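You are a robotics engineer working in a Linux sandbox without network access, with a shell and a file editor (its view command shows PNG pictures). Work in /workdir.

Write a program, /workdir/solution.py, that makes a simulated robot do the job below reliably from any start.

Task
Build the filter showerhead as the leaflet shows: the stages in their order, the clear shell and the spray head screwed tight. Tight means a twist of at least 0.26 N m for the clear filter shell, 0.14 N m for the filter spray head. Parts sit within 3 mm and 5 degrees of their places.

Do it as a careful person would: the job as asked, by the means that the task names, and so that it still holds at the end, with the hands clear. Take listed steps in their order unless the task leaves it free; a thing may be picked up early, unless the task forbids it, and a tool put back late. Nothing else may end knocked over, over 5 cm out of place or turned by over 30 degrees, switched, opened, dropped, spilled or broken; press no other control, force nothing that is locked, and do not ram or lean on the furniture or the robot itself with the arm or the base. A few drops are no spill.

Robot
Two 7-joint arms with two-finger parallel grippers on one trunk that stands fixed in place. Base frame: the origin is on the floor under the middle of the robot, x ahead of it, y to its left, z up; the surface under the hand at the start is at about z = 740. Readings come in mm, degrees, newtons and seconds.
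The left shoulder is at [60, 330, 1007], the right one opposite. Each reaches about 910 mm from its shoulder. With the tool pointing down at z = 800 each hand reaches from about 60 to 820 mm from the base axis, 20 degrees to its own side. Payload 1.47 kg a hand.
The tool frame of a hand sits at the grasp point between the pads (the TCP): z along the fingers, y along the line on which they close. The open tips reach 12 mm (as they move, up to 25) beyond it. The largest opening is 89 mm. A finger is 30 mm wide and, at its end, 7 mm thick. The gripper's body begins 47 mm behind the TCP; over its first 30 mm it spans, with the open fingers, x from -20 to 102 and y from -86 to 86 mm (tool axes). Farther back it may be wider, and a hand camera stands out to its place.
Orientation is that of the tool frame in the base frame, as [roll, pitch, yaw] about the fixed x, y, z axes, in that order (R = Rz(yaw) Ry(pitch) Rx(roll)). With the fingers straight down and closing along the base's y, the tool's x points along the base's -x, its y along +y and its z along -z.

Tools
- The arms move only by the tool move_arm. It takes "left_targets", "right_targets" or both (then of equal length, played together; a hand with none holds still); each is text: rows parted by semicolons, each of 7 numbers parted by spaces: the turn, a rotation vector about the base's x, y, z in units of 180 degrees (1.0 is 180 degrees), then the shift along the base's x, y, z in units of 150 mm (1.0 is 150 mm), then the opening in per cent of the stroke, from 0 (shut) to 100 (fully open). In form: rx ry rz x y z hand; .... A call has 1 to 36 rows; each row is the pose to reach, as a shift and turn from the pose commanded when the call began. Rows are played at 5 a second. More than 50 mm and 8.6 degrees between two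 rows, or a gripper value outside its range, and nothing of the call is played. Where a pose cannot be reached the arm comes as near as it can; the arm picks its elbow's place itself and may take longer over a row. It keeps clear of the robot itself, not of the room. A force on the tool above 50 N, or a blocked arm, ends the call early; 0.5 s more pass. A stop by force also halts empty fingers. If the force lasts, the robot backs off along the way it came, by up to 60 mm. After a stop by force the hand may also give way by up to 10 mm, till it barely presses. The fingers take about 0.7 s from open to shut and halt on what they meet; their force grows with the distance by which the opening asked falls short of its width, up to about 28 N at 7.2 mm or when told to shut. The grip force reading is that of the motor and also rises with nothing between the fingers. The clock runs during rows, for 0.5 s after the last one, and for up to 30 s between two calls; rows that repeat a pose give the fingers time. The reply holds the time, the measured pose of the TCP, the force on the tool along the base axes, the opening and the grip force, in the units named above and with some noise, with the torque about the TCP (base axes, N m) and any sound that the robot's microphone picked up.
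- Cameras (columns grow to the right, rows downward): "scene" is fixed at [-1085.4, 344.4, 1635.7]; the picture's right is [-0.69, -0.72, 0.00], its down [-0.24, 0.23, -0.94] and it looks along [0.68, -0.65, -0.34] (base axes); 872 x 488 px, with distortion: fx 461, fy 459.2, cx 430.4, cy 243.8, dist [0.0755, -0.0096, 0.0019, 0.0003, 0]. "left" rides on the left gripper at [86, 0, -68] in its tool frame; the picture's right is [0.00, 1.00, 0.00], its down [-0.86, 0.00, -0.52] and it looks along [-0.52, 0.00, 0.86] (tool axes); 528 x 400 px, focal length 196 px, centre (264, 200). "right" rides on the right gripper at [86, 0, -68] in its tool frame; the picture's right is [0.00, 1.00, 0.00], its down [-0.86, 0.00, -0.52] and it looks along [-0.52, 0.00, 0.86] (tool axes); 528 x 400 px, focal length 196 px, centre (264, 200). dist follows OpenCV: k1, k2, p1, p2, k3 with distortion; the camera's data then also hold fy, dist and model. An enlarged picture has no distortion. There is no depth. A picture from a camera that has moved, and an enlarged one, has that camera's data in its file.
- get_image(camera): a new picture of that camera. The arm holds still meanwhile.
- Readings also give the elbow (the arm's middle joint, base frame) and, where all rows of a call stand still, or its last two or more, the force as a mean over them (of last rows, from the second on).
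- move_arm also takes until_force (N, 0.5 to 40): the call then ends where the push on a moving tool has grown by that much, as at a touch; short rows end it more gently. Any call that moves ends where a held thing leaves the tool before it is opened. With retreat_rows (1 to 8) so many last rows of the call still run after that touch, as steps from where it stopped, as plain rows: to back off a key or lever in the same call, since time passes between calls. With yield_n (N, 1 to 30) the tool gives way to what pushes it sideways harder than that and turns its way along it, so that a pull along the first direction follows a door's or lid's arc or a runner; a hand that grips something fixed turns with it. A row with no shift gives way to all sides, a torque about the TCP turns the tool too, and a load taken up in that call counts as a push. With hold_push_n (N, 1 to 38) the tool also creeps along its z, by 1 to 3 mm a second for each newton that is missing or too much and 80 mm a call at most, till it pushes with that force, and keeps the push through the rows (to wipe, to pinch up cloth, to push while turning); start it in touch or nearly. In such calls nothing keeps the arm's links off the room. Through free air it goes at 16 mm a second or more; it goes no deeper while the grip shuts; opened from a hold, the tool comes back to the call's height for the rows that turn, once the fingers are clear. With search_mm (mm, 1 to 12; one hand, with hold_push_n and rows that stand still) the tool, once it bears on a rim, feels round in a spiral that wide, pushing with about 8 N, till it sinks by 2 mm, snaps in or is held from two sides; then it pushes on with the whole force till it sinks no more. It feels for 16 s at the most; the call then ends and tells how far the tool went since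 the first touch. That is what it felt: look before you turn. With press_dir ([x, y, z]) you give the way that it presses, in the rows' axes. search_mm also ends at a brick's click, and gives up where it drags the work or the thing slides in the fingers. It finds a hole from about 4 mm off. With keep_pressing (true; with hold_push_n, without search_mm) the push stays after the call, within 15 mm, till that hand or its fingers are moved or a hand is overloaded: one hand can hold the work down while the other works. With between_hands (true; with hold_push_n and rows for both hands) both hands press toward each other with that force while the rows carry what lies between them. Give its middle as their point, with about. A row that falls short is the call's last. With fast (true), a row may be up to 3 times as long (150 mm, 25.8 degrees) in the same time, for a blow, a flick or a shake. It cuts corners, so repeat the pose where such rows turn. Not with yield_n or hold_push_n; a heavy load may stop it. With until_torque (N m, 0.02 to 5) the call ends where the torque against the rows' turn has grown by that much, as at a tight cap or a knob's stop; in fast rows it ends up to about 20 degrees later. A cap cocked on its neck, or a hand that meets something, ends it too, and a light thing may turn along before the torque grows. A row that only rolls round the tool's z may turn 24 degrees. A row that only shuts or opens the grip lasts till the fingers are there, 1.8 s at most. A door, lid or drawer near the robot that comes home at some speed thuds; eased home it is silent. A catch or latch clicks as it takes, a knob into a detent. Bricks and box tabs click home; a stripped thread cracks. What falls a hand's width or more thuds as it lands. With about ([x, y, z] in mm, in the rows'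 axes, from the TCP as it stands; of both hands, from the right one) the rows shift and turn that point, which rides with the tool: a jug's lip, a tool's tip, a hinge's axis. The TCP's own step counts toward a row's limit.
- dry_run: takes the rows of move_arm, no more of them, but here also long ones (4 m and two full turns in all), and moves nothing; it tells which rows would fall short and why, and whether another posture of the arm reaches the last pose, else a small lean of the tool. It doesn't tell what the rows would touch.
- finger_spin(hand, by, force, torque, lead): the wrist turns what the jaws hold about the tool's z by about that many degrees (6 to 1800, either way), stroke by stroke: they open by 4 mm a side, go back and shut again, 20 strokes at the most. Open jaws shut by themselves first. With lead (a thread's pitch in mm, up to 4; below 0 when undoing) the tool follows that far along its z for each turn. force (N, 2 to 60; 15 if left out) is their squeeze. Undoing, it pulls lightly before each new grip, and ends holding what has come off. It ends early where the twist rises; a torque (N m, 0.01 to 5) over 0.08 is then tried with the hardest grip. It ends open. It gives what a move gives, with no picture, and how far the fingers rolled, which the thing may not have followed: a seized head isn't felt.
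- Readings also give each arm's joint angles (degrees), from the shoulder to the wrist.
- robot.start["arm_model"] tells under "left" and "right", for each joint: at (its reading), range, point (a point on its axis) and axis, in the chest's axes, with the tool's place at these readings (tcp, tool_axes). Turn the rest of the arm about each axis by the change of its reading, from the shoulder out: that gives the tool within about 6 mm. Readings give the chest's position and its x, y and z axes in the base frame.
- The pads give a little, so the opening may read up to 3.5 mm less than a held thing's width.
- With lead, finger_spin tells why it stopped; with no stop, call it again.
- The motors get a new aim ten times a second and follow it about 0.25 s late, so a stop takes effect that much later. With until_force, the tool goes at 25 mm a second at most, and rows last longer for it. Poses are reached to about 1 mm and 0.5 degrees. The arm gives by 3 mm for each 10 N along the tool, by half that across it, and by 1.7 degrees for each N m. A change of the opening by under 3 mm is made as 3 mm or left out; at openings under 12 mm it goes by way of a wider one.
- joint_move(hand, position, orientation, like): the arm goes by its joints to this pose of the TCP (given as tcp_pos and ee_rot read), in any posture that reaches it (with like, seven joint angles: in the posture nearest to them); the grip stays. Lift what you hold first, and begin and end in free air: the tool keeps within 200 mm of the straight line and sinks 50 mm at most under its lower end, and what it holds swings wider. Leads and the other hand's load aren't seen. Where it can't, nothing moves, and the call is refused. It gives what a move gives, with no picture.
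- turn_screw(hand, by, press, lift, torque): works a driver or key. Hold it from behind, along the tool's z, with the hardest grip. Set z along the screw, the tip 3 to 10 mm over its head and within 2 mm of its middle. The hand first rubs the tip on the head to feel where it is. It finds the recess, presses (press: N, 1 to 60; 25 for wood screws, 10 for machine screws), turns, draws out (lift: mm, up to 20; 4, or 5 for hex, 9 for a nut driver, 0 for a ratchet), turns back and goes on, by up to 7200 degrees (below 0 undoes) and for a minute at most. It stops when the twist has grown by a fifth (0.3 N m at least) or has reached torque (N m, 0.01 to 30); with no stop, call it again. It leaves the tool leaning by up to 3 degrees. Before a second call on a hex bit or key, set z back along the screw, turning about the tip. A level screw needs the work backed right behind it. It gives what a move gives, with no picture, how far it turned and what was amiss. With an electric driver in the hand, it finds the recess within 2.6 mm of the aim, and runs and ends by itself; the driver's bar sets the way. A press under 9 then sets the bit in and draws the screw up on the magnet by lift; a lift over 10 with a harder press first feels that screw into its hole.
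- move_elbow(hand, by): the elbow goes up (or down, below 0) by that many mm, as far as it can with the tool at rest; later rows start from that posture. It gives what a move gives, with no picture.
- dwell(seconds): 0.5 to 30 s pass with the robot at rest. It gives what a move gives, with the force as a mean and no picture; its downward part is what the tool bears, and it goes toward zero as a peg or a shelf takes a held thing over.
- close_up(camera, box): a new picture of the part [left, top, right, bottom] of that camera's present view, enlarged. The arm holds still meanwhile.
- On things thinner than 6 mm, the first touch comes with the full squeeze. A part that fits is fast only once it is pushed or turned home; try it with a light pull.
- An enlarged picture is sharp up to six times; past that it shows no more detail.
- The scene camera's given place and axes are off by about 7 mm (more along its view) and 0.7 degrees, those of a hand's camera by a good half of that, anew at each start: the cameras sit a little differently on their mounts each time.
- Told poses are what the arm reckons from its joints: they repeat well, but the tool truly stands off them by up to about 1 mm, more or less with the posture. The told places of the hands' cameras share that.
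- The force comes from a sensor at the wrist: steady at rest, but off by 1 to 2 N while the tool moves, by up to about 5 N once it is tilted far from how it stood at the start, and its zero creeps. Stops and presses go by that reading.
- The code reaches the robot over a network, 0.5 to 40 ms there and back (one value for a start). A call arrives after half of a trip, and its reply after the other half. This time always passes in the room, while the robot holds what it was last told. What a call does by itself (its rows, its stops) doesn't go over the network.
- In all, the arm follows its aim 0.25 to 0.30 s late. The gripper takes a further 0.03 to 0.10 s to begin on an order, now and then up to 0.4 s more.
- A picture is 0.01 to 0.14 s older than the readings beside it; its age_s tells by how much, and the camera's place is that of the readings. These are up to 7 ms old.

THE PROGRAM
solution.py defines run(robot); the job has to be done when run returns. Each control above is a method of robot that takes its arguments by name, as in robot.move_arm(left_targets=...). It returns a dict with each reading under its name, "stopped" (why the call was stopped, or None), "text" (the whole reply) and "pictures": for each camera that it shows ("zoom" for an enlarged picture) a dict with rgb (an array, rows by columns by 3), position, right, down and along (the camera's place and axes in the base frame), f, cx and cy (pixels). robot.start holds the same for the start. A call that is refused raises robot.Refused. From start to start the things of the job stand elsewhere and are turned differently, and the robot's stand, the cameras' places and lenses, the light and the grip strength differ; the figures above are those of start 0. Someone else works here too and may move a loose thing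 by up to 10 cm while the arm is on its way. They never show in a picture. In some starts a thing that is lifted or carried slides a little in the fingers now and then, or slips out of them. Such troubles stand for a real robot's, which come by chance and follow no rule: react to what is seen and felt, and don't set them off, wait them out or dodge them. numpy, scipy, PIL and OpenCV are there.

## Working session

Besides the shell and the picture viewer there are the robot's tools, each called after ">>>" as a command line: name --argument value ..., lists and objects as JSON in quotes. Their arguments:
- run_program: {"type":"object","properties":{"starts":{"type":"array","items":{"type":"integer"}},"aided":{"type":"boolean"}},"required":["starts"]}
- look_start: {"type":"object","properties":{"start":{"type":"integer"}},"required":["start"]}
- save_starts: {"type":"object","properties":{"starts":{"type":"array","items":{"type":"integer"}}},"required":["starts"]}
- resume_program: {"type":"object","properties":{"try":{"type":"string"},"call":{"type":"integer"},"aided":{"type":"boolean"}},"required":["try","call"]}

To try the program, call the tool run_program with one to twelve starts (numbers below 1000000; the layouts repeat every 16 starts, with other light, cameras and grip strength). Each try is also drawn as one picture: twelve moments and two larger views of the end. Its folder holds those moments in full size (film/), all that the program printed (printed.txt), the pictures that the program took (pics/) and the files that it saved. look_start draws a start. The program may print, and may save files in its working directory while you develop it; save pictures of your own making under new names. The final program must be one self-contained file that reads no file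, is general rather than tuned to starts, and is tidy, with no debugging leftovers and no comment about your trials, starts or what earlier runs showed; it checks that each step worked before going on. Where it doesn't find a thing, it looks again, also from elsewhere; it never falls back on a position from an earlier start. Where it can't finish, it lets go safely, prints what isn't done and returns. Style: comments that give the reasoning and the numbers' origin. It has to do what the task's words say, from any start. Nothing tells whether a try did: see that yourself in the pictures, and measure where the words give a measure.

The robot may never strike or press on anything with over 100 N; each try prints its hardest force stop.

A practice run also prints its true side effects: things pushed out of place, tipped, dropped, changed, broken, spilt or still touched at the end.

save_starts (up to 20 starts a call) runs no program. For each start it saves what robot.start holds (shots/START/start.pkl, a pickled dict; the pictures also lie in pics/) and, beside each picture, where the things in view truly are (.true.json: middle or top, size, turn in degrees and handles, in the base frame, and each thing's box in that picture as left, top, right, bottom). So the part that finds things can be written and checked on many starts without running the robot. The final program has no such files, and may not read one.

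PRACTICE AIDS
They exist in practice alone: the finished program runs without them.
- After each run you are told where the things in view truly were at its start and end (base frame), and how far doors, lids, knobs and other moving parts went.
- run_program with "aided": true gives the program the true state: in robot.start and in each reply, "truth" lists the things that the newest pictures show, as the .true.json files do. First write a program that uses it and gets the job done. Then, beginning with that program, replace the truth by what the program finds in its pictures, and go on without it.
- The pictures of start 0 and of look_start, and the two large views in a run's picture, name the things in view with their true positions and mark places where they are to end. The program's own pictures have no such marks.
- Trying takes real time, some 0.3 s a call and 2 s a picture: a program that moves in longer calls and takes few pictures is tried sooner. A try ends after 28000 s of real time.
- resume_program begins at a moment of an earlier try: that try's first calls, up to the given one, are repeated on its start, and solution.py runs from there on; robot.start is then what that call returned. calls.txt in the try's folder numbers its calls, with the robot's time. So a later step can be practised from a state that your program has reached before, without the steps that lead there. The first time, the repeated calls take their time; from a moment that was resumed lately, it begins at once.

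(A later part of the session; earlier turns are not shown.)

```bash
cd /workdir; ls; ls dev dev/src; wc -l dev/src/*
```

```text
dev
pics
runs
shots
solution.py
start0
dev:
_all.py
a.png
b.png
cams.py
exp.sh
exp1.py
exp10.py
exp11.py
exp12.py
exp2.py
exp3.py
exp4.py
exp5.py
exp6.py
exp7.py
exp8.py
exp9.py
expc.py
fit0.py
lib.py
lib0.py
m_left.png
m_right.png
m_scene.png
mo.py
mont.py
mounts.pkl
src
t1.py
t2.py
t3.py
t4.py
t5.py
util.py

dev/src:
10_head.py
20_view.py
30_arm.py
90_dev.py
   80 dev/src/10_head.py
  221 dev/src/20_view.py
  167 dev/src/30_arm.py
   48 dev/src/90_dev.py
  516 total
```

```bash
cd /workdir/dev; cat src/10_head.py src/20_view.py
```

```text
import cv2
import numpy as np
from scipy.ndimage import gaussian_filter1d
from scipy.optimize import least_squares
from scipy.spatial.transform import Rotation

UP = np.array([0.0, 0.0, 1.0])


class Failure(Exception):
    """A step can't be completed."""


# ------------------------------------------------------------------ geometry

def norm(v):
    return np.linalg.norm(v, axis=-1)


def unit(v):
    return v / np.maximum(norm(v), 1e-12)[..., None]


def level(degrees):
    """The level unit vector at this angle from the base's x."""
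    t = np.radians(degrees)
    return np.stack([np.cos(t), np.sin(t), 0 * t], -1)


def bearing(v):
    return np.degrees(np.arctan2(v[1], v[0]))


def wrap(angle, period=360.0):
    return (angle + period / 2) % period - period / 2


def turn(vector):
    """The matrix of a rotation vector in degrees."""
    return Rotation.from_rotvec(vector, degrees=True).as_matrix()


def turn_of(matrix):
    return Rotation.from_matrix(matrix).as_rotvec(degrees=True)


def angle(a, b):
    return np.degrees(np.arctan2(norm(np.cross(a, b)), a @ b))


def swing(a, b):
    """The smallest rotation that takes direction a to direction b."""
    return turn(unit(np.cross(a, b)) * angle(a, b))


def tool(heading, lean=0.0):
    """The tool's axes with the fingers down and the camera looking along heading.
    A positive lean swings the fingers forward, which lowers the camera."""
    return turn(UP * heading) @ turn([0, -lean, 0]) @ np.diag([-1.0, 1.0, -1.0])


def grid(u, v, span, step):
    """Shifts up to span along the directions u and v."""
    k = np.arange(-int(span / step), int(span / step) + 1) * step
    return (k[:, None, None] * u + k[None, :, None] * v).reshape(-1, 3)


class Pose:
    """Where a round part is: the middle of its lower end, and its axis."""

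    def __init__(self, foot, axis=UP, quality=0.0):
        self.foot, self.axis, self.quality = np.array(foot, float), unit(np.array(axis, float)), quality

    def at(self, height):
        return self.foot + self.axis * height

    def __repr__(self):
        return f"{np.round(self.foot, 2)} axis {np.round(self.axis, 3)} fit {self.quality:.2f}"


# -------------------------------------------------------------------- shapes

class Shape:
    """A turned part. profile: (radius, height) corners, anticlockwise round its half section.
    creases: corners that show as a line even where they aren't on the silhouette.
    blind: corners (with the side that follows each) that don't show reliably."""

    def __init__(self, profile, creases=(), blind=()):
        self.profile, self.creases, self.blind = np.array(profile, float), creases, blind
        self.radius, self.height = self.profile.max(0)
        section = np.zeros((1300, 320), np.uint8)  # 0.1 mm cells, from 2 mm under the foot
        cv2.fillPoly(section, [np.round(self.profile * 10 + [0, 20]).astype(np.int32)], 1)
        self.section = cv2.erode(section, np.ones((3, 3)))

    def hides(self, pose, points, eye):
        """Which of the points lie behind this part's material, seen from eye."""
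        steps = np.r_[np.arange(0.5, 10, 0.5), np.arange(10, 150, 2.5)]
        q = points[:, None] + unit(eye - points)[:, None] * steps[:, None] - pose.foot
        z = q @ pose.axis
        r = np.sqrt(np.maximum((q * q).sum(-1) - z * z, 0))
        return self.section[np.clip(z * 10 + 20.5, 0, 1299).astype(int),
                            np.minimum(r * 10 + 0.5, 319).astype(int)].any(1)

    def outline(self, pose, eye, step=1.2):
        """Points and tangents of the edges seen from eye."""
        eye_z = (eye - pose.foot) @ pose.axis
        toward = eye - pose.at(eye_z)
        sides = np.roll(self.profile, -1, 0) - self.profile
        normals = unit(sides[:, ::-1] * [1, -1])
        # A side faces the eye at the azimuth t where a cos t + b > 0.
        a = normals[:, 0] * norm(toward)
        b = normals[:, 1] * (eye_z - self.profile[:, 1]) - normals[:, 0] * self.profile[:, 0]
        rows = []  # radius, height, azimuth, then the tangent: outward, around, along
        for i, (r, z) in enumerate(self.profile):
            if i in self.blind:
                continue
            t = np.linspace(0, 2 * np.pi, int(2 * np.pi * r / step), endpoint=False)
            before, after = (a[j] * np.cos(t) + b[j] > 0 for j in (i - 1, i))
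            convex = sides[i - 1, 0] * sides[i, 1] > sides[i - 1, 1] * sides[i, 0]
            shows = ((before != after) & convex) | (before & after & (i in self.creases))
            rows += [(r, z, azimuth, 0, 1, 0) for azimuth in t[shows]]
            if abs(b[i]) < abs(a[i]):
                count = int(norm(sides[i]) / step)
                rows += [(*(self.profile[i] + sides[i] * (k + 0.5) / count), way * np.arccos(-b[i] / a[i]),
                          sides[i, 0], 0, sides[i, 1]) for way in (1, -1) for k in range(count)]
        r, z, t, outward, around, along = np.array(rows).T[..., None]
        radial = np.cos(t) * unit(toward) + np.sin(t) * np.cross(pose.axis, unit(toward))
        points = pose.foot + radial * r + pose.axis * z
        tangents = unit(radial * outward + np.cross(pose.axis, radial) * around + pose.axis * along)
        seen = ~self.hides(pose, points, eye)
        return points[seen], tangents[seen]


# The kit's dimensions, measured on the parts in calibrated close-ups.
BASE = Shape([(0, 0), (13, 0), (13, 16), (26, 16), (29, 19.5), (29, 30), (24.9, 30), (24.9, 43.2), (24, 44),
              (6, 44), (6, 119), (4, 122), (0, 122)], creases=(11,), blind=(1, 2))
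SEAL = Shape([(25.8, 0), (28, 0), (28.9, 1), (29, 3), (28.3, 4), (25.3, 4.2)], creases=(5,))
SCREEN = Shape([(7.4, 0), (21.8, 0), (22.35, 0.5), (22.35, 3.4), (21.8, 4), (7.4, 4), (6.4, 2)], creases=(5,), blind=(0, 6))
STAGE = Shape([(7.8, 0), (21.7, 0), (22.5, 1), (22.5, 13), (21.7, 14), (7.8, 14), (6.4, 12.2), (6.4, 1.8)],
              creases=(5, 6))
SHELL = Shape([(0, 0), (26, 0), (29.5, 0), (29.5, 16), (27, 20), (27, 88), (23.5, 94.5), (10.4, 97), (10.4, 111),
               (0, 111)])
RESTRICTOR = Shape([(0, 0), (6, 0), (6.75, 1), (6.8, 17), (6, 18), (0, 18)])
HEAD = Shape([(0, 0), (15, 0), (15, 23), (10, 27), (10, 30), (14, 39), (28.8, 53), (29, 62.8), (27, 64.8), (25.5, 65),
              (0, 65)], creases=(9,))

SOCKET_FLATS = 27.6  # across the flats of the hexagonal socket in the board's block


# ------------------------------------------------------------------ pictures

class View:
    """A picture of a hand's camera, with the camera's place corrected by the calibration."""

    def __init__(self, picture, arm):
        self.rgb = picture["rgb"].astype(np.float32)
        self.focal, self.middle = picture["f"], np.array([picture["cx"], picture["cy"]])
        self.told = (np.array(picture["position"], float),
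                     np.array([picture["right"], picture["down"], picture["along"]]).T)
        self.hand = arm.position, arm.axes, arm.opening
        self.remount(arm.mount_error)

    def remount(self, error):
        """error: the camera's shift and turn on its mount, in its own axes."""
        self.eye, self.axes = self.told[0] + self.told[1] @ error[:3], self.told[1] @ turn(error[3:])

    def project(self, points):
        q = (points - self.eye) @ self.axes
        return self.middle + self.focal * q[..., :2] / np.maximum(q[..., 2:], 1)

    def grain(self, point):
        """The millimetres that one pixel covers at the point."""
        return (point - self.eye) @ self.axes[:, 2] / self.focal

    def pixels(self, places):
        """Interpolated colours; places has two or more leading dimensions' worth of (column, row)."""
        q = (places - 0.5).astype(np.float32).reshape(-1, places.shape[-2], 2)
        colours = cv2.remap(self.rgb, q, None, cv2.INTER_LINEAR, borderMode=cv2.BORDER_REPLICATE)
        return colours.reshape(*places.shape[:-1], 3)

    def colours(self, points):
        return self.pixels(self.project(points))

    def shows(self, points):
        """Which points are inside the picture and not behind the camera's own hand."""
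        places = self.project(points)
        shown = ((places > 4) & (places < np.array(self.rgb.shape[1::-1]) - 4)).all(-1)
        position, axes, opening = self.hand
        eye = (self.eye - position) @ axes
        rays = (points - self.eye) @ axes + 1e-9
        for box in hand_boxes(opening)[:FRONT_BOXES]:
            low, high = (box[0] - eye) / rays, (box[1] - eye) / rays
            enter, leave = np.minimum(low, high).max(-1), np.maximum(low, high).min(-1)
            shown &= ~((enter < leave) & (enter < 1) & (leave > 0))
        return shown

    def contrast(self, points, across):
        """0 to 1: how clearly the colour changes between points - across and points + across.
        Dividing by the root of the brightness evens out the sensor's grain."""
        a, b = self.colours(points + across), self.colours(points - across)
        step = norm(a - b) / np.sqrt((a + b).mean(-1) / 2 + 10)
        return step / (step + 1.5)

    def edges(self, points, tangents, reach):
        """Seeks the edge within reach (mm) of each point of an outline. Returns the directions
        across the outline, how far along them the edge lies, and a weight for its clearness."""
        across = unit(np.cross(tangents, points - self.eye))
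        places = self.project(points)
        along = unit(self.project(points + tangents * 0.01) - places)
        normal = along[:, ::-1] * [-1, 1]
        scale = ((self.project(points + across * 0.01) - places) * normal).sum(1) * 100
        width = int(np.ceil(reach * np.median(abs(scale)))) + 3
        k = np.arange(-width, width + 1)
        line = places[:, None] + normal[:, None] * k[:, None]
        colours = sum(self.pixels(line + along[:, None] * j) for j in range(-2, 3)) / 5
        slope = norm(gaussian_filter1d(colours, 1.0, axis=1, order=1))
        clear = slope / np.sqrt(gaussian_filter1d(colours.mean(2), 3, axis=1) + 10)
        peak = np.pad((slope[:, 1:-1] >= slope[:, :-2]) & (slope[:, 1:-1] > slope[:, 2:]), ((0, 0), (1, 1)))
        merit = peak * clear / (clear + 0.5) * np.exp(-(k / scale[:, None] / reach) ** 2)
        i, j = np.arange(len(points)), np.clip(merit.argmax(1), 1, 2 * width - 1)
        a, b, c = slope[i, j - 1], slope[i, j], slope[i, j + 1]
        found = merit.max(1) > 0
        offsets = found * (k[j] + 0.5 * (a - c) / np.minimum(a - 2 * b + c, -1e-6)) / scale
        return across, offsets, found * clear[i, j] ** 2 / (clear[i, j] ** 2 + 0.25 ** 2)


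def search(shape, view, poses, shifts, blur=0.7):
    """Of all the poses, moved by all the shifts, the one whose outline shows best."""
    best = None
    for pose in poses:
        points, tangents = shape.outline(pose, view.eye, shape.radius / 10)
        across = unit(np.cross(tangents, points - view.eye)) * blur
        merit = view.contrast(points + shifts[:, None], across).mean(1)
        if best is None or merit.max() > best.quality:
            best = Pose(pose.foot + shifts[merit.argmax()], pose.axis, merit.max())
    return best


def fit(shape, views, pose, slack=(5, 5, 5), tilt=5.0, keep=None):
    """Moves the pose till the part's outline lies on the pictures' edges. slack (mm along the
    base's axes) and tilt (degrees) say how far off the given pose may be; keep picks the points
    of the outline to use. The result's quality is the share of the outline that lies on an edge."""
    start, middle = pose, shape.height / 2
    stiffness = 1 / np.r_[slack, [tilt] * 3]
    grain = max(view.grain(pose.foot) for view in views)
    for reach in np.maximum([2.0, 1.4, 1.0, 0.7, 0.5, 0.5], 2.5 * grain):
        found = []
        for view in views:
            points, tangents = shape.outline(pose, view.eye, min(1.2, shape.radius / 12))
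            used = view.shows(points) & (keep(points, view) if keep else True)
            if used.sum() > 10:
                across, offsets, weights = view.edges(points[used], tangents[used], reach)
                found.append((np.c_[across, np.radians(np.cross(points[used] - pose.at(middle), across))],
                              offsets, weights))
        if not found:
            return Pose(pose.foot, pose.axis)
        slopes, offsets, weights = (np.concatenate(column) for column in zip(*found))
        moved = np.r_[pose.at(middle) - start.at(middle), turn_of(swing(start.axis, pose.axis))]
        change = np.zeros(6)
        for _ in range(5):  # Cauchy weights: edges of shadows and neighbours lose their pull
            w = weights / (1 + ((offsets - slopes @ change) / (reach / 4)) ** 2) / 0.3 ** 2
            change = np.linalg.solve(slopes.T * w @ slopes + np.diag(stiffness ** 2),
                                     slopes.T * w @ offsets - stiffness ** 2 * moved)
        axis = turn(change[3:]) @ pose.axis
        on_edge = abs(offsets - slopes @ change) < max(0.25, 0.8 * grain)
        pose = Pose(pose.at(middle) + change[:3] - axis * middle, axis, (weights * on_edge).mean())
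    return pose


def hexagon(yaw, flats, count=10):
    """Points along a level hexagon's sides (a corner lies at yaw), and their outward normals."""
    normals = np.repeat(level(yaw + 30 + 60 * np.arange(6)), count, 0)
    along = np.tile(np.linspace(-0.23, 0.23, count) * flats, 6)[:, None]
    return normals * flats / 2 + np.cross(UP, normals) * along, normals


def socket_corners(middle, yaw, flats=SOCKET_FLATS):
    return middle + level(yaw + 60 * np.arange(6)) * flats / np.sqrt(3)


def find_socket(view, guess, yaw, span):
    """The corners of the socket's rim, sought within span of guess; None where it doesn't show.
    Its size is left free, since the camera's height over it may not be known yet."""
    points, normals = hexagon(yaw, SOCKET_FLATS, 6)
    places = guess + grid(level(0), level(90), span, 0.6)
    outside, inside = (np.log(view.colours(places[:, None] + points + normals * way).mean(2) + 10)
                       for way in (0.9, -0.9))
    middle, flats = places[np.clip(outside - inside, -0.2, 0.2).mean(1).argmax()], SOCKET_FLATS
    for reach in np.maximum([1.2, 0.8, 0.5], 2 * view.grain(middle)):
        points, normals = hexagon(yaw, flats)
        across, offsets, weights = view.edges(middle + points, np.cross(UP, normals), reach)
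        slopes = np.c_[across[:, :2], np.radians(np.cross(points, across)[:, 2]), (across * normals).sum(1) / 2]
        change = np.zeros(4)
        for _ in range(5):
            w = weights / (1 + ((offsets - slopes @ change) / (reach / 5)) ** 2)
            change = np.linalg.solve(slopes.T * w @ slopes + 1e-3 * np.eye(4), slopes.T * w @ offsets)
        middle, yaw, flats = middle + [*change[:2], 0], yaw + change[2], flats + change[3]
    on_edge = (abs(offsets - slopes @ change) < reach / 3) & (weights > 0.3) & view.shows(middle + points)
    return socket_corners(middle, yaw, flats) if on_edge.mean() > 0.7 else None
```

```bash
cd /workdir/dev; cat src/30_arm.py src/90_dev.py; cat exp.sh lib.py
```

```text
# ----------------------------------------------------------------- the robot

STROKE = 88.8
CAMERA = np.array([86.5, 0.5, -67.0])  # in the tool frame; its axes are right, down, along
CAMERA_AXES = np.array([[0, 1, 0], [-0.8565, 0, -0.5162], [-0.5162, 0, 0.8565]]).T
FRONT_BOXES = 7  # so many of hand_boxes lie in front of the camera


def tip(opening):
    """How far the fingertips reach beyond the TCP: they swing on links of 55 mm,
    from 12 mm when open to 25 mm at most."""
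    return np.sqrt(55 ** 2 - (opening / 2 - 8.9) ** 2) - 30


def hand_boxes(opening):
    """The hand as boxes (lowest and highest corner) in the tool frame."""
    y, z = opening / 2, tip(opening)
    finger = [((-16, y, z - 42), (16, y + 7, z)),  # pad
              ((-8, y + 7, z - 42), (8, y + 13, z - 8)),  # its backing
              ((-15, y + 2, z - 66), (15, y + 24, z - 42))]  # knuckle
    finger += [((a[0], -b[1], a[2]), (b[0], -a[1], b[2])) for a, b in finger]
    return np.array(finger + [((-21, -54, -80), (21, 54, -47)),  # palm
                              ((-8, -y - 44, -95), (8, y + 44, -45)),  # outer links
                              ((-58, -56, -150), (38, 56, -78)),  # body
                              ((70, -22, -105), (104, 22, -60)),  # camera
                              ((30, -10, -135), (90, 10, -90)),  # its strut
                              ((-48, -48, -300), (48, 48, -150))], float)  # wrist


class Arm:
    """One arm with its gripper and camera."""

    def __init__(self, robot, side):
        self.robot, self.side, self.sign = robot, side, 1 if side == "left" else -1
        self.model = {name: np.array(value) for name, value in robot.start["arm_model"][side].items()}
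        self.chest = np.array(robot.start["chest position"])
        self.lens = robot.start["pictures"][side]
        self.mount_error = np.zeros(6)
        self.gap = STROKE  # the opening asked for
        if robot.start[side + "_gripper_force"] > 10: self.gap = 0  #DEV
        elif robot.start[side + "_opening"] < 87: self.gap = robot.start[side + "_opening"]  #DEV
        self.read(robot.start)

    def read(self, reply):
        self.reply = reply
        self.position, self.force, self.torque, self.joints, self.opening = (
            np.array(reply[f"{self.side}_{name}"], float)
            for name in ("tcp_pos", "wrist_force", "wrist_torque", "joint angles", "opening"))
        self.axes = Rotation.from_euler("xyz", reply[self.side + "_ee_rot"], degrees=True).as_matrix()
        trace(self)  #DEV
        return reply

    # -- kinematics

    def forward(self, joints):
        """The tool's place and axes at these joint angles, and each joint's point and axis."""
        rotation, shift, points, axes = np.eye(3), self.chest, [], []
        turns = turn(self.model["axis"] * (joints - self.model["at"])[:, None])
        for point, axis, own in zip(self.model["point"], self.model["axis"], turns):
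            points.append(rotation @ point + shift)
            axes.append(rotation @ axis)
            rotation, shift = rotation @ own, points[-1] - rotation @ own @ point
        return (rotation @ self.model["tcp"] + shift, rotation @ self.model["tool_axes"].T,
                np.array(points), np.array(axes))

    def winding(self, axes):
        """The hand's heading, counted toward the arm's own side from -30 to 330 degrees:
        that is the last joint's range, so a hand must never turn through -30."""
        return (self.sign * (bearing(axes[:, 1]) - 90) + 30) % 360 - 30

    def posture(self, position, axes):
        """Joint angles with the elbow up for this pose of the tool; None where it is out of
        reach or a joint would come near its end."""
        out = position - axes[:, 2] * 250 - self.chest - self.model["point"][0]
        azimuth = -self.sign * bearing(out)
        joints = np.array([azimuth, 0, 0, 115, 0, 65, azimuth - 180 + self.winding(axes)])
        freedom = np.array([1, 1, 0.3, 1, 1, 1, 1])
        for _ in range(25):
            place, frame, points, pivots = self.forward(joints)
            error = np.r_[(position - place) / 5, turn_of(axes @ frame.T)]  # 5 mm count as a degree
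            if norm(error) < 0.2:
                spare = np.minimum(joints - self.model["range"][:, 0], self.model["range"][:, 1] - joints)
                return joints if (spare > [10, 10, 10, 6, 10, 10, 15]).all() and joints[3] > 30 else None
            slopes = np.r_[np.radians(np.cross(pivots, place - points)).T / 5, pivots.T] * freedom
            change = freedom * (slopes.T @ np.linalg.solve(slopes @ slopes.T + 0.002 * np.eye(6), error))
            joints = joints + change * min(1, 25 / abs(change).max())
        return None

    # -- motion

    def play(self, rows, **options):
        """rows: (turn, shift) from the commanded pose."""
        text = "; ".join(" ".join(f"{v:.5f}" for v in (*np.divide(rotation, 180), *np.divide(shift, 150),
                                                        min(100, self.gap / STROKE * 100)))
                         for rotation, shift in rows)
        self.read(self.robot.move_arm(**{self.side + "_targets": text}, **options))
        if self.reply["stopped"] and not options:
            raise Failure("the arm was stopped on its way: " + self.reply["stopped"])
        return bool(self.reply["stopped"])

    def shift(self, by=(0, 0, 0), rotation=(0, 0, 0), step=40.0, rest=0, **options):
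        """A straight move from the commanded pose, step mm a row, then rest rows standing still."""
        count = int(np.clip(np.ceil(max(norm(by) / step, norm(rotation) / 8)), 1, 36 - rest))
        shares = [(k + 1) / count for k in range(count)] + [1] * rest
        return self.play([(np.multiply(rotation, s), np.multiply(by, s)) for s in shares], **options)

    def way(self, position, axes, step=40.0):
        """Poses along the straight way to a pose, the hand turning the way that its wrist allows."""
        twist = self.sign * (self.winding(axes) - self.winding(self.axes))
        tip_over = turn_of(turn(-UP * twist) @ axes @ self.axes.T)
        count = int(np.ceil(max(norm(position - self.position) / step, (abs(twist) + norm(tip_over)) / 8, 1)))
        return [(self.position + (position - self.position) * s, turn(UP * twist * s) @ turn(tip_over * s) @ self.axes)
                for s in np.arange(1, count + 1) / count]

    def move(self, position, axes=None, step=40.0, rest=0):
        """Through free air to a pose."""
        way = self.way(np.array(position, float), self.axes if axes is None else axes, step)
        while way:  # 20 rows stay under the half turn that a rotation vector can tell
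            part, way = way[:20], way[20:]
            rows = [(turn_of(frame @ self.axes.T), place - self.position) for place, frame in part]
            self.play(rows + rows[-1:] * (0 if way else rest))

    def settle(self, position, axes, within=0.35):
        """Moves exactly. A joint sticks till it is about 0.1 degrees off its aim, which leaves the
        tool up to a millimetre off; so the aim is nudged about until the reading is right."""
        self.move(position, axes, step=20, rest=1)
        for attempt in range(6):
            off, twist = position - self.position, turn_of(axes @ self.axes.T)
            twist = twist * (norm(twist) > 0.4)
            if norm(off * [1, 1, 0.4]) < within + 0.04 * attempt and not twist.any():
                break
            nudge = off * (0.5 if norm(off) < 1.5 else 1)
            self.play([(twist, nudge + UP * lift) for lift in (3, 1.5, 0, 0)])

    def grip(self, gap):
        self.gap = gap
        self.shift(rest=1)

    def home(self):
        """Out over the arm's own side of the table, with the elbow up and the wrist unwound."""
        position, axes = np.array([330, self.sign * 400, 1060.0]), tool(self.sign * 110)
        self.read(self.robot.joint_move(
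            hand=self.side, position=position.tolist(), like=self.posture(position, axes).tolist(),
            orientation=Rotation.from_matrix(axes).as_euler("xyz", degrees=True).tolist()))

    # -- the camera

    def look(self, point=None, radius=0.0):
        """A picture; given a point, an enlarged one of the ball with this radius round it."""
        if point is None:
            return View(self.robot.get_image(camera=self.side)["pictures"][self.side], self)
        q = ((point - self.position) @ self.axes - CAMERA) @ CAMERA_AXES - self.mount_error[:3]
        size = np.array(self.lens["rgb"].shape[1::-1])
        middle = np.array([self.lens["cx"], self.lens["cy"]]) + self.lens["f"] * q[:2] / q[2]
        share = np.clip(2 * radius * self.lens["f"] * norm(q) / q[2] ** 2 / size[1], 1 / 6, 1)
        corner = np.clip(middle - size * share / 2, 0, size * (1 - share))
        box = np.round(np.r_[corner, corner + size * share]).astype(int).tolist()
        return View(self.robot.close_up(camera=self.side, box=box)["pictures"]["zoom"], self)


def viewpoint(point, axes, distance, right=0.0, down=0.0):
    """Where the TCP has to be for the camera to see the point at this distance,
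    so many degrees right of and under the picture's middle."""
    ray = CAMERA_AXES @ unit(np.r_[np.tan(np.radians([right, down])), 1])
    return point - axes @ (CAMERA + ray * distance)




import pickle, sys
np.set_printoptions(suppress=True, precision=2, linewidth=200)
DEV = dict(n=0, truth={}, views=[])


def trace(a):
    r = a.reply
    extra = [l for l in r['text'].split('\n') if not l.startswith(('left_', 'right_', 'chest', 'time_s', 'head pan', 'stops so far')) and 'joints allow' not in l]
    f = sys._getframe(2); names = []
    while f and len(names) < 4 and f.f_code.co_name != 'run':
        if f.f_code.co_name != 'play': names.append(f.f_code.co_name)
        f = f.f_back
    print(f"  #{DEV['n']} {'<'.join(names)} {a.side[0]} t{r['time_s']} p{np.round(a.position,1)} h{a.winding(a.axes):.0f} F{a.force} T{a.torque} op{a.opening} g{r[a.side+'_gripper_force']}", *extra)


class Spy:
    def __init__(s, robot):
        s._r = robot; s.start = robot.start; s.Refused = robot.Refused; s._note(robot.start)
        if 'scene' not in robot.start['pictures'] or 'left' not in robot.start['pictures']:
            lens = dict(f=196.3, cx=264.0, cy=200.0, rgb=np.zeros((400, 528, 3), np.uint8))
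            s.start = {**robot.start, **s.dwell(seconds=0.5), 'pictures': dict(left=lens, right=lens)}
    def _note(s, r):
        for t in r.get('truth') or []:
            n = t['name'].split()
            n = n[0] if n[-1] == 'stage' else n[-1]
            if n == 'screen': n += str(sum(u['name'] == t['name'] for u in r['truth'][:r['truth'].index(t)]))
            DEV['truth'][n] = t
    def __getattr__(s, k):
        def f(**kw):
            DEV['n'] += 1
            r = getattr(s._r, k)(**kw); s._note(r); return r
        return f


_vi = View.__init__
def _init(s, pic, arm):
    _vi(s, pic, arm); s.n = DEV['n']
    DEV['views'].append(dict(n=s.n, side=arm.side, hand=s.hand, mount=arm.mount_error))
    pickle.dump(DEV['views'], open('views.pkl', 'wb'))
View.__init__ = _init


def tr(n):
    t = DEV['truth'].get(n)
    if t: print('   TRUTH', n, t['centre'], 'yaw', t['yaw'], 'tilt', t['tilt'], t['foot_top_z'])
    return t
cd /workdir/dev; cat src/10_head.py src/20_view.py src/30_arm.py src/90_dev.py "$@" > ../solution.py
import pickle,json,glob,os,sys
_src=''.join(''.join(l for l in open(f) if '#DEV' not in l) for f in sorted(glob.glob('/workdir/dev/src/[1-8]*.py')))
open('/workdir/dev/_all.py','w').write(_src)
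from _all import *
from util import load,proj,ortho
np.set_printoptions(suppress=True, precision=2, linewidth=200)
class Fake:
    def __init__(s,n): s.start=pickle.load(open(f'/workdir/shots/{n}/start.pkl','rb'))
def truth(n):
    T={}
    for m,c in [(m,c) for m in (n%16+16,n%16,n) for c in ('scene','left','right')]:
        for t in json.load(open(f'/workdir/shots/{m}/pics/000_{c}.true.json'))['things']:
            k=t['name'].split(); k=k[0] if k[-1]=='stage' else k[-1]
            if k=='board' and t['centre'][2]<700: continue
            if k=='screen': T.setdefault('screens',{})[t['centre'][1]>-40]=t
            else: T[k]=t
    for i,(c,t) in enumerate(sorted(T.pop('screens').items(),key=lambda q:-q[0])): T[f'screen{i}']=t
    return T
class _A: pass
def views(run):
    """the pictures that the program took in this run, in order"""
    d=glob.glob(f'/workdir/runs/{run:03d}_*')[0]
    V=pickle.load(open(d+'/views.pkl','rb'))
    fs=sorted([f for f in glob.glob(d+'/pics/*.png')],key=lambda f:int(os.path.basename(f).split('_')[0]))[-len(V):]
    out=[]
    for f,v in zip(fs,V):
        a=_A(); a.position,a.axes,a.opening=v['hand']; a.mount_error=v['mount']; a.side=v['side']
        w=View(load(f),a); w.file=f; w.n=v['n']; w.side=v['side']; w.info=v; out.append(w)
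    return out
def draw(v,items=(),s=2,label=None):
    im=cv2.resize(v.rgb[:,:,::-1].astype(np.uint8),None,fx=s,fy=s,interpolation=cv2.INTER_CUBIC)
    for shape,pose in items:
        p=shape.outline(pose,v.eye,2)[0] if shape is not None else pose
        for q,ok in zip(v.project(p),v.shows(p)):
            cv2.circle(im,tuple(np.round((q*s-.5)*8).astype(int).tolist()),6,(0,255,0) if ok else (0,0,255),-1,cv2.LINE_AA,3)
    cv2.putText(im,label or f'#{v.n} '+os.path.basename(v.file),(3,14),0,.5,(0,255,255),1)
    return im
def mont(ims,cols,f='a.png'):
    ims=[cv2.resize(i,ims[0].shape[1::-1]) for i in ims]
    while len(ims)%cols: ims.append(ims[0]*0)
    cv2.imwrite('/workdir/dev/'+f,np.vstack([np.hstack(ims[r:r+cols]) for r in range(0,len(ims),cols)]))
```

```bash
cd /workdir/dev; for f in expc.py exp1.py exp5.py exp6.py exp7.py; do echo "#### $f"; cat $f; done
```

```text
#### expc.py
def setup(robot):
    robot=Spy(robot); L,R=Arm(robot,'left'),Arm(robot,'right')
    L.mount_error=np.array([-1.07,1.82,2.77,-0.31,-0.07,0.2]);L.socket=np.array([469.2,-39.74,763.2])
    R.mount_error=np.array([0.1,-1.45,1.39,-0.07,0.08,-0.08]);R.socket=np.array([468.93,-40.37,764.75])
    return robot,L,R
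def ring(a,name,shape,P,hd,lean,h,reach,seat,hd2,stop):
    R=tool(hd,lean);w=2*shape.radius;t=np.radians(abs(lean))
    m=4+(reach-4)/(np.cos(t)+np.sin(t)); g=np.array([-16+m if lean else 0,0,tip(w)-m])
    a.gap=w+20; a.move([*a.position[:2],930]); a.move([*P.foot[:2],930],R); a.move(P.at(h+50)-R@g,R,rest=2)
    v=a.look(P.at(h),40); P=fit(shape,[v],P); print(name,'lying',P); tr(name)
    a.settle(P.at(h+15)-R@g,R); a.shift(-UP*15,step=5,until_force=6); a.grip(55.5 if name=='seal' else 0); a.shift(UP*20,step=5); a.move([*a.position[:2],930])
    held=Pose(g+R.T@(-UP*h),R.T@UP)
    R=tool(hd2,lean); B=Pose(a.socket-UP*16)
    a.move(B.at(140)+level(hd2)*(45 if lean==0 else 55)-R@held.foot,R,rest=2)
    v=a.look(B.at(90),50); B=fit(BASE,[v],B,(1,1,1),1,keep=lambda p,v:p[:,2]>748+seat-.5); print('tube',B)
    Q=Pose(a.position+a.axes@held.foot,a.axes@held.axis);v=a.look(Q.at(h),38); Q2=fit(shape,[v],Q); print('held',Q,'->',Q2); tr(name)
    assert Q2.quality>.3 and B.quality>.4
    held=Pose((Q2.foot-a.position)@a.axes,Q2.axis@a.axes)
    R=swing(R@held.axis,B.axis)@R
    a.move(B.at(140)-R@held.foot,R); a.settle(B.at(125)-R@held.foot,R)
    if name=='seal': a.settle(B.at(50)-R@held.foot,R); a.look(B.at(48),45)
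    a.shift(B.at(seat+stop)-R@held.foot-a.position,step=5,until_force=8);a.look(B.at(seat),45); tr(name)
    a.grip(w+10); a.shift(UP*110,rest=2); a.look(B.at(seat),45); tr(name);tr('base')
#### exp1.py
def calibrate(arm, guess, yaw):
    seen=[]
    for hd,lean,d,ax,ay in ((90,-30,400,0,0),(20,0,240,0,0),(90,10,270,0,-35),(135,-20,270,35,0),(135,-20,270,-35,0),(180,-10,400,0,-20),(250,0,240,0,0),(170,-25,240,0,0)):
        R=tool(arm.sign*hd,lean); arm.move(viewpoint(guess,R,d,ax,ay),R,rest=2)
        v=arm.look(guess,40); c=find_socket(v,guess,yaw,18)
        if c is not None: seen.append((v,v.project(c)))
    def res(x):
        r=[]
        for v,o in seen:
            v.remount(x[:6]); e=(v.project(socket_corners(x[6:9],x[9]))-o)*v.grain(x[6:9]); m=e.mean(0)
            r+=[*m/.2,*((e-m)/.06).ravel()]
        return np.array(r)
    s=least_squares(res,np.r_[np.zeros(6),guess,yaw],loss='soft_l1'); print('cal',len(seen),s.x,norm(s.fun.reshape(len(seen),-1)[:,:2])*.2)
    arm.mount_error=s.x[:6]; arm.socket=s.x[6:9]; return s.x[9]
def run(robot):
    robot=Spy(robot); L,Rr=Arm(robot,'left'),Arm(robot,'right'); T=DEV['truth']
    B=T['board']; yaw=B['yaw']+90; S=np.array(B['centre'])+level(yaw)*25+UP*12
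    L.home();Rr.home()
    calibrate(L,S,yaw);L.home();yaw=calibrate(Rr,S,yaw)
    a=Rr; P=Pose(np.array(T['base']['centre'])-UP*61); byaw=tr('base')['yaw']
    for hd in (-90,-150):
        R=tool(hd,10); a.move(viewpoint(P.at(8),R,260,0,25)+UP*100,R); a.move(viewpoint(P.at(8),R,260,0,25),R,rest=2); a.look(P.at(8),30); a.shift(UP*100)
    R=tool(-90); a.move(P.at(165),R,rest=2); v=a.look(P.at(60),60); P=fit(BASE,[v],P); print(P)
    a.gap=40; a.settle(P.at(150),R); a.shift(-UP*60,step=10,until_force=6); a.grip(0); a.shift(UP*140,rest=2)
    v=a.look(a.position-UP*50,50); Q=fit(BASE,[v],Pose(a.position-UP*90)); print(Q,a.position); tr('base')
    g=(Q.foot-a.position)@a.axes; ga=Q.axis@a.axes
    a.move(a.socket+UP*300)
    R2=tool(270,59); L.move(viewpoint(a.position-UP*90,R2,200,0,10),R2,rest=2); L.look(a.position-UP*85,30); L.home()
    R=tool(-90+wrap(yaw-90-byaw,60)); R=swing(R@ga,UP)@R
    a.move(a.socket+UP*30-R@g,R); a.settle(a.socket+UP*3-R@g,R); a.look(a.socket,50); tr('base')
    a.shift(-UP*22,step=2,until_force=5); tr('base'); a.look(a.socket,50); tr('base')
    a.grip(40); a.shift(UP*70,rest=2); v=a.look(a.socket+UP*45,60); print(fit(BASE,[v],Pose(a.socket-UP*16))); tr('base')
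#### exp5.py
def run(robot):
    robot,L,R=setup(robot); a=L
    a.shift(UP*60)
    lean=-48; Rt=tool(90,lean); t=np.radians(-lean); P=Pose([359,84.5,755]); d=5.5
    # middle of the chord that the ring's plane cuts off the pad's corner
    g=np.array([-16+d/np.sin(t)/2,0,tip(5)-d/np.cos(t)/2])
    side=Rt[:,1]*26.8
    a.gap=20; a.move(P.at(60)+side-Rt@g,Rt,rest=2)
    v=a.look(P.at(2),40); P=fit(SEAL,[v],P); print(P); P.foot[2]=754.8; P.axis=UP
    a.settle(P.at(17)+side-Rt@g,Rt); a.shift(-UP*15,step=5,until_force=6); a.look(P.at(2),40); a.grip(0); a.look(P.at(2),40); tr('seal'); a.shift(UP*20,step=5); tr('seal'); a.look(P.at(22),40)
    held=Pose(g+Rt.T@(-UP*2-side),Rt.T@UP)
    a.move([*a.position[:2],930])
    B=Pose(a.socket-UP*16)
    a.move(B.at(135)-Rt@held.foot,Rt,rest=2)
    v=a.look(B.at(90),50); B=fit(BASE,[v],B,(1,1,1),1,keep=lambda p,v:p[:,2]>748+29.5); print('tube',B)
    Q=Pose(a.position+a.axes@held.foot,a.axes@held.axis);v=a.look(Q.at(2),38); Q2=fit(SEAL,[v],Q); print('held',Q,'->',Q2); tr('seal')
    assert Q2.quality>.3 and B.quality>.4
    held=Pose((Q2.foot-a.position)@a.axes,Q2.axis@a.axes)
    a.move(B.at(125)-Rt@held.foot,Rt); a.shift(-UP*70,step=10,until_force=5); a.look(B.at(50),45); tr('seal')
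#### exp6.py
OFF=[0.6,-0.3,0]
def run(robot):
    robot,L,R=setup(robot); a=L
    a.settle(np.array([441.6,-33.2,822])+OFF,a.axes); a.shift(-UP*5,step=2,until_force=3); tr('seal'); a.grip(12); tr('seal'); a.shift(UP*90,step=20); a.look(a.socket+UP*20,45); tr('seal')
#### exp7.py
def run(robot):
    robot,L,R=setup(robot); a=L
    a.gap=52; g=np.array([-16,0,tip(52)]); B=Pose([469.1,-39.8,748])
    Rt=tool(90,-40); a.move(B.at(135)-Rt@g,Rt); a.move(B.at(55)-Rt@g,Rt,step=20)
    for hd,z in ((90,41),(180,36),(90,28),(180,28)):
        Rt=tool(hd,-40); a.settle(B.at(53)-Rt@g,Rt,0.5)
        a.shift(UP*(z-53),step=3,until_force=18,rest=2); print('tip at',(a.position+a.axes@g)[2]-748); tr('seal')
        a.move(B.at(53)-Rt@g,Rt,step=10)
    a.look(B.at(34),45)
    a.shift(UP*100,step=20);a.look(B.at(34),45);tr('seal')
    ring(L,'screen0',SCREEN,Pose([359,175,756]),90,-30,2,7,44,110,6)
    L.home()
    ring(R,'cotton',STAGE,Pose([578,-199,748]),-40,0,10,5,48,-90,2)
    R.home()
    ring(L,'copper',STAGE,Pose([507,267,740]),90,0,10,7,62,90,1);L.home()
    ring(R,'carbon',STAGE,Pose([386,-134,748]),-180,0,10,7,76,-90,1);R.home()
    ring(L,'mineral',STAGE,Pose([477,158,748]),90,0,10,7,90,90,1);L.home()
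    ring(R,'screen1',SCREEN,Pose([359,-255,756]),-90,0,2,6,104,-90,5)
```

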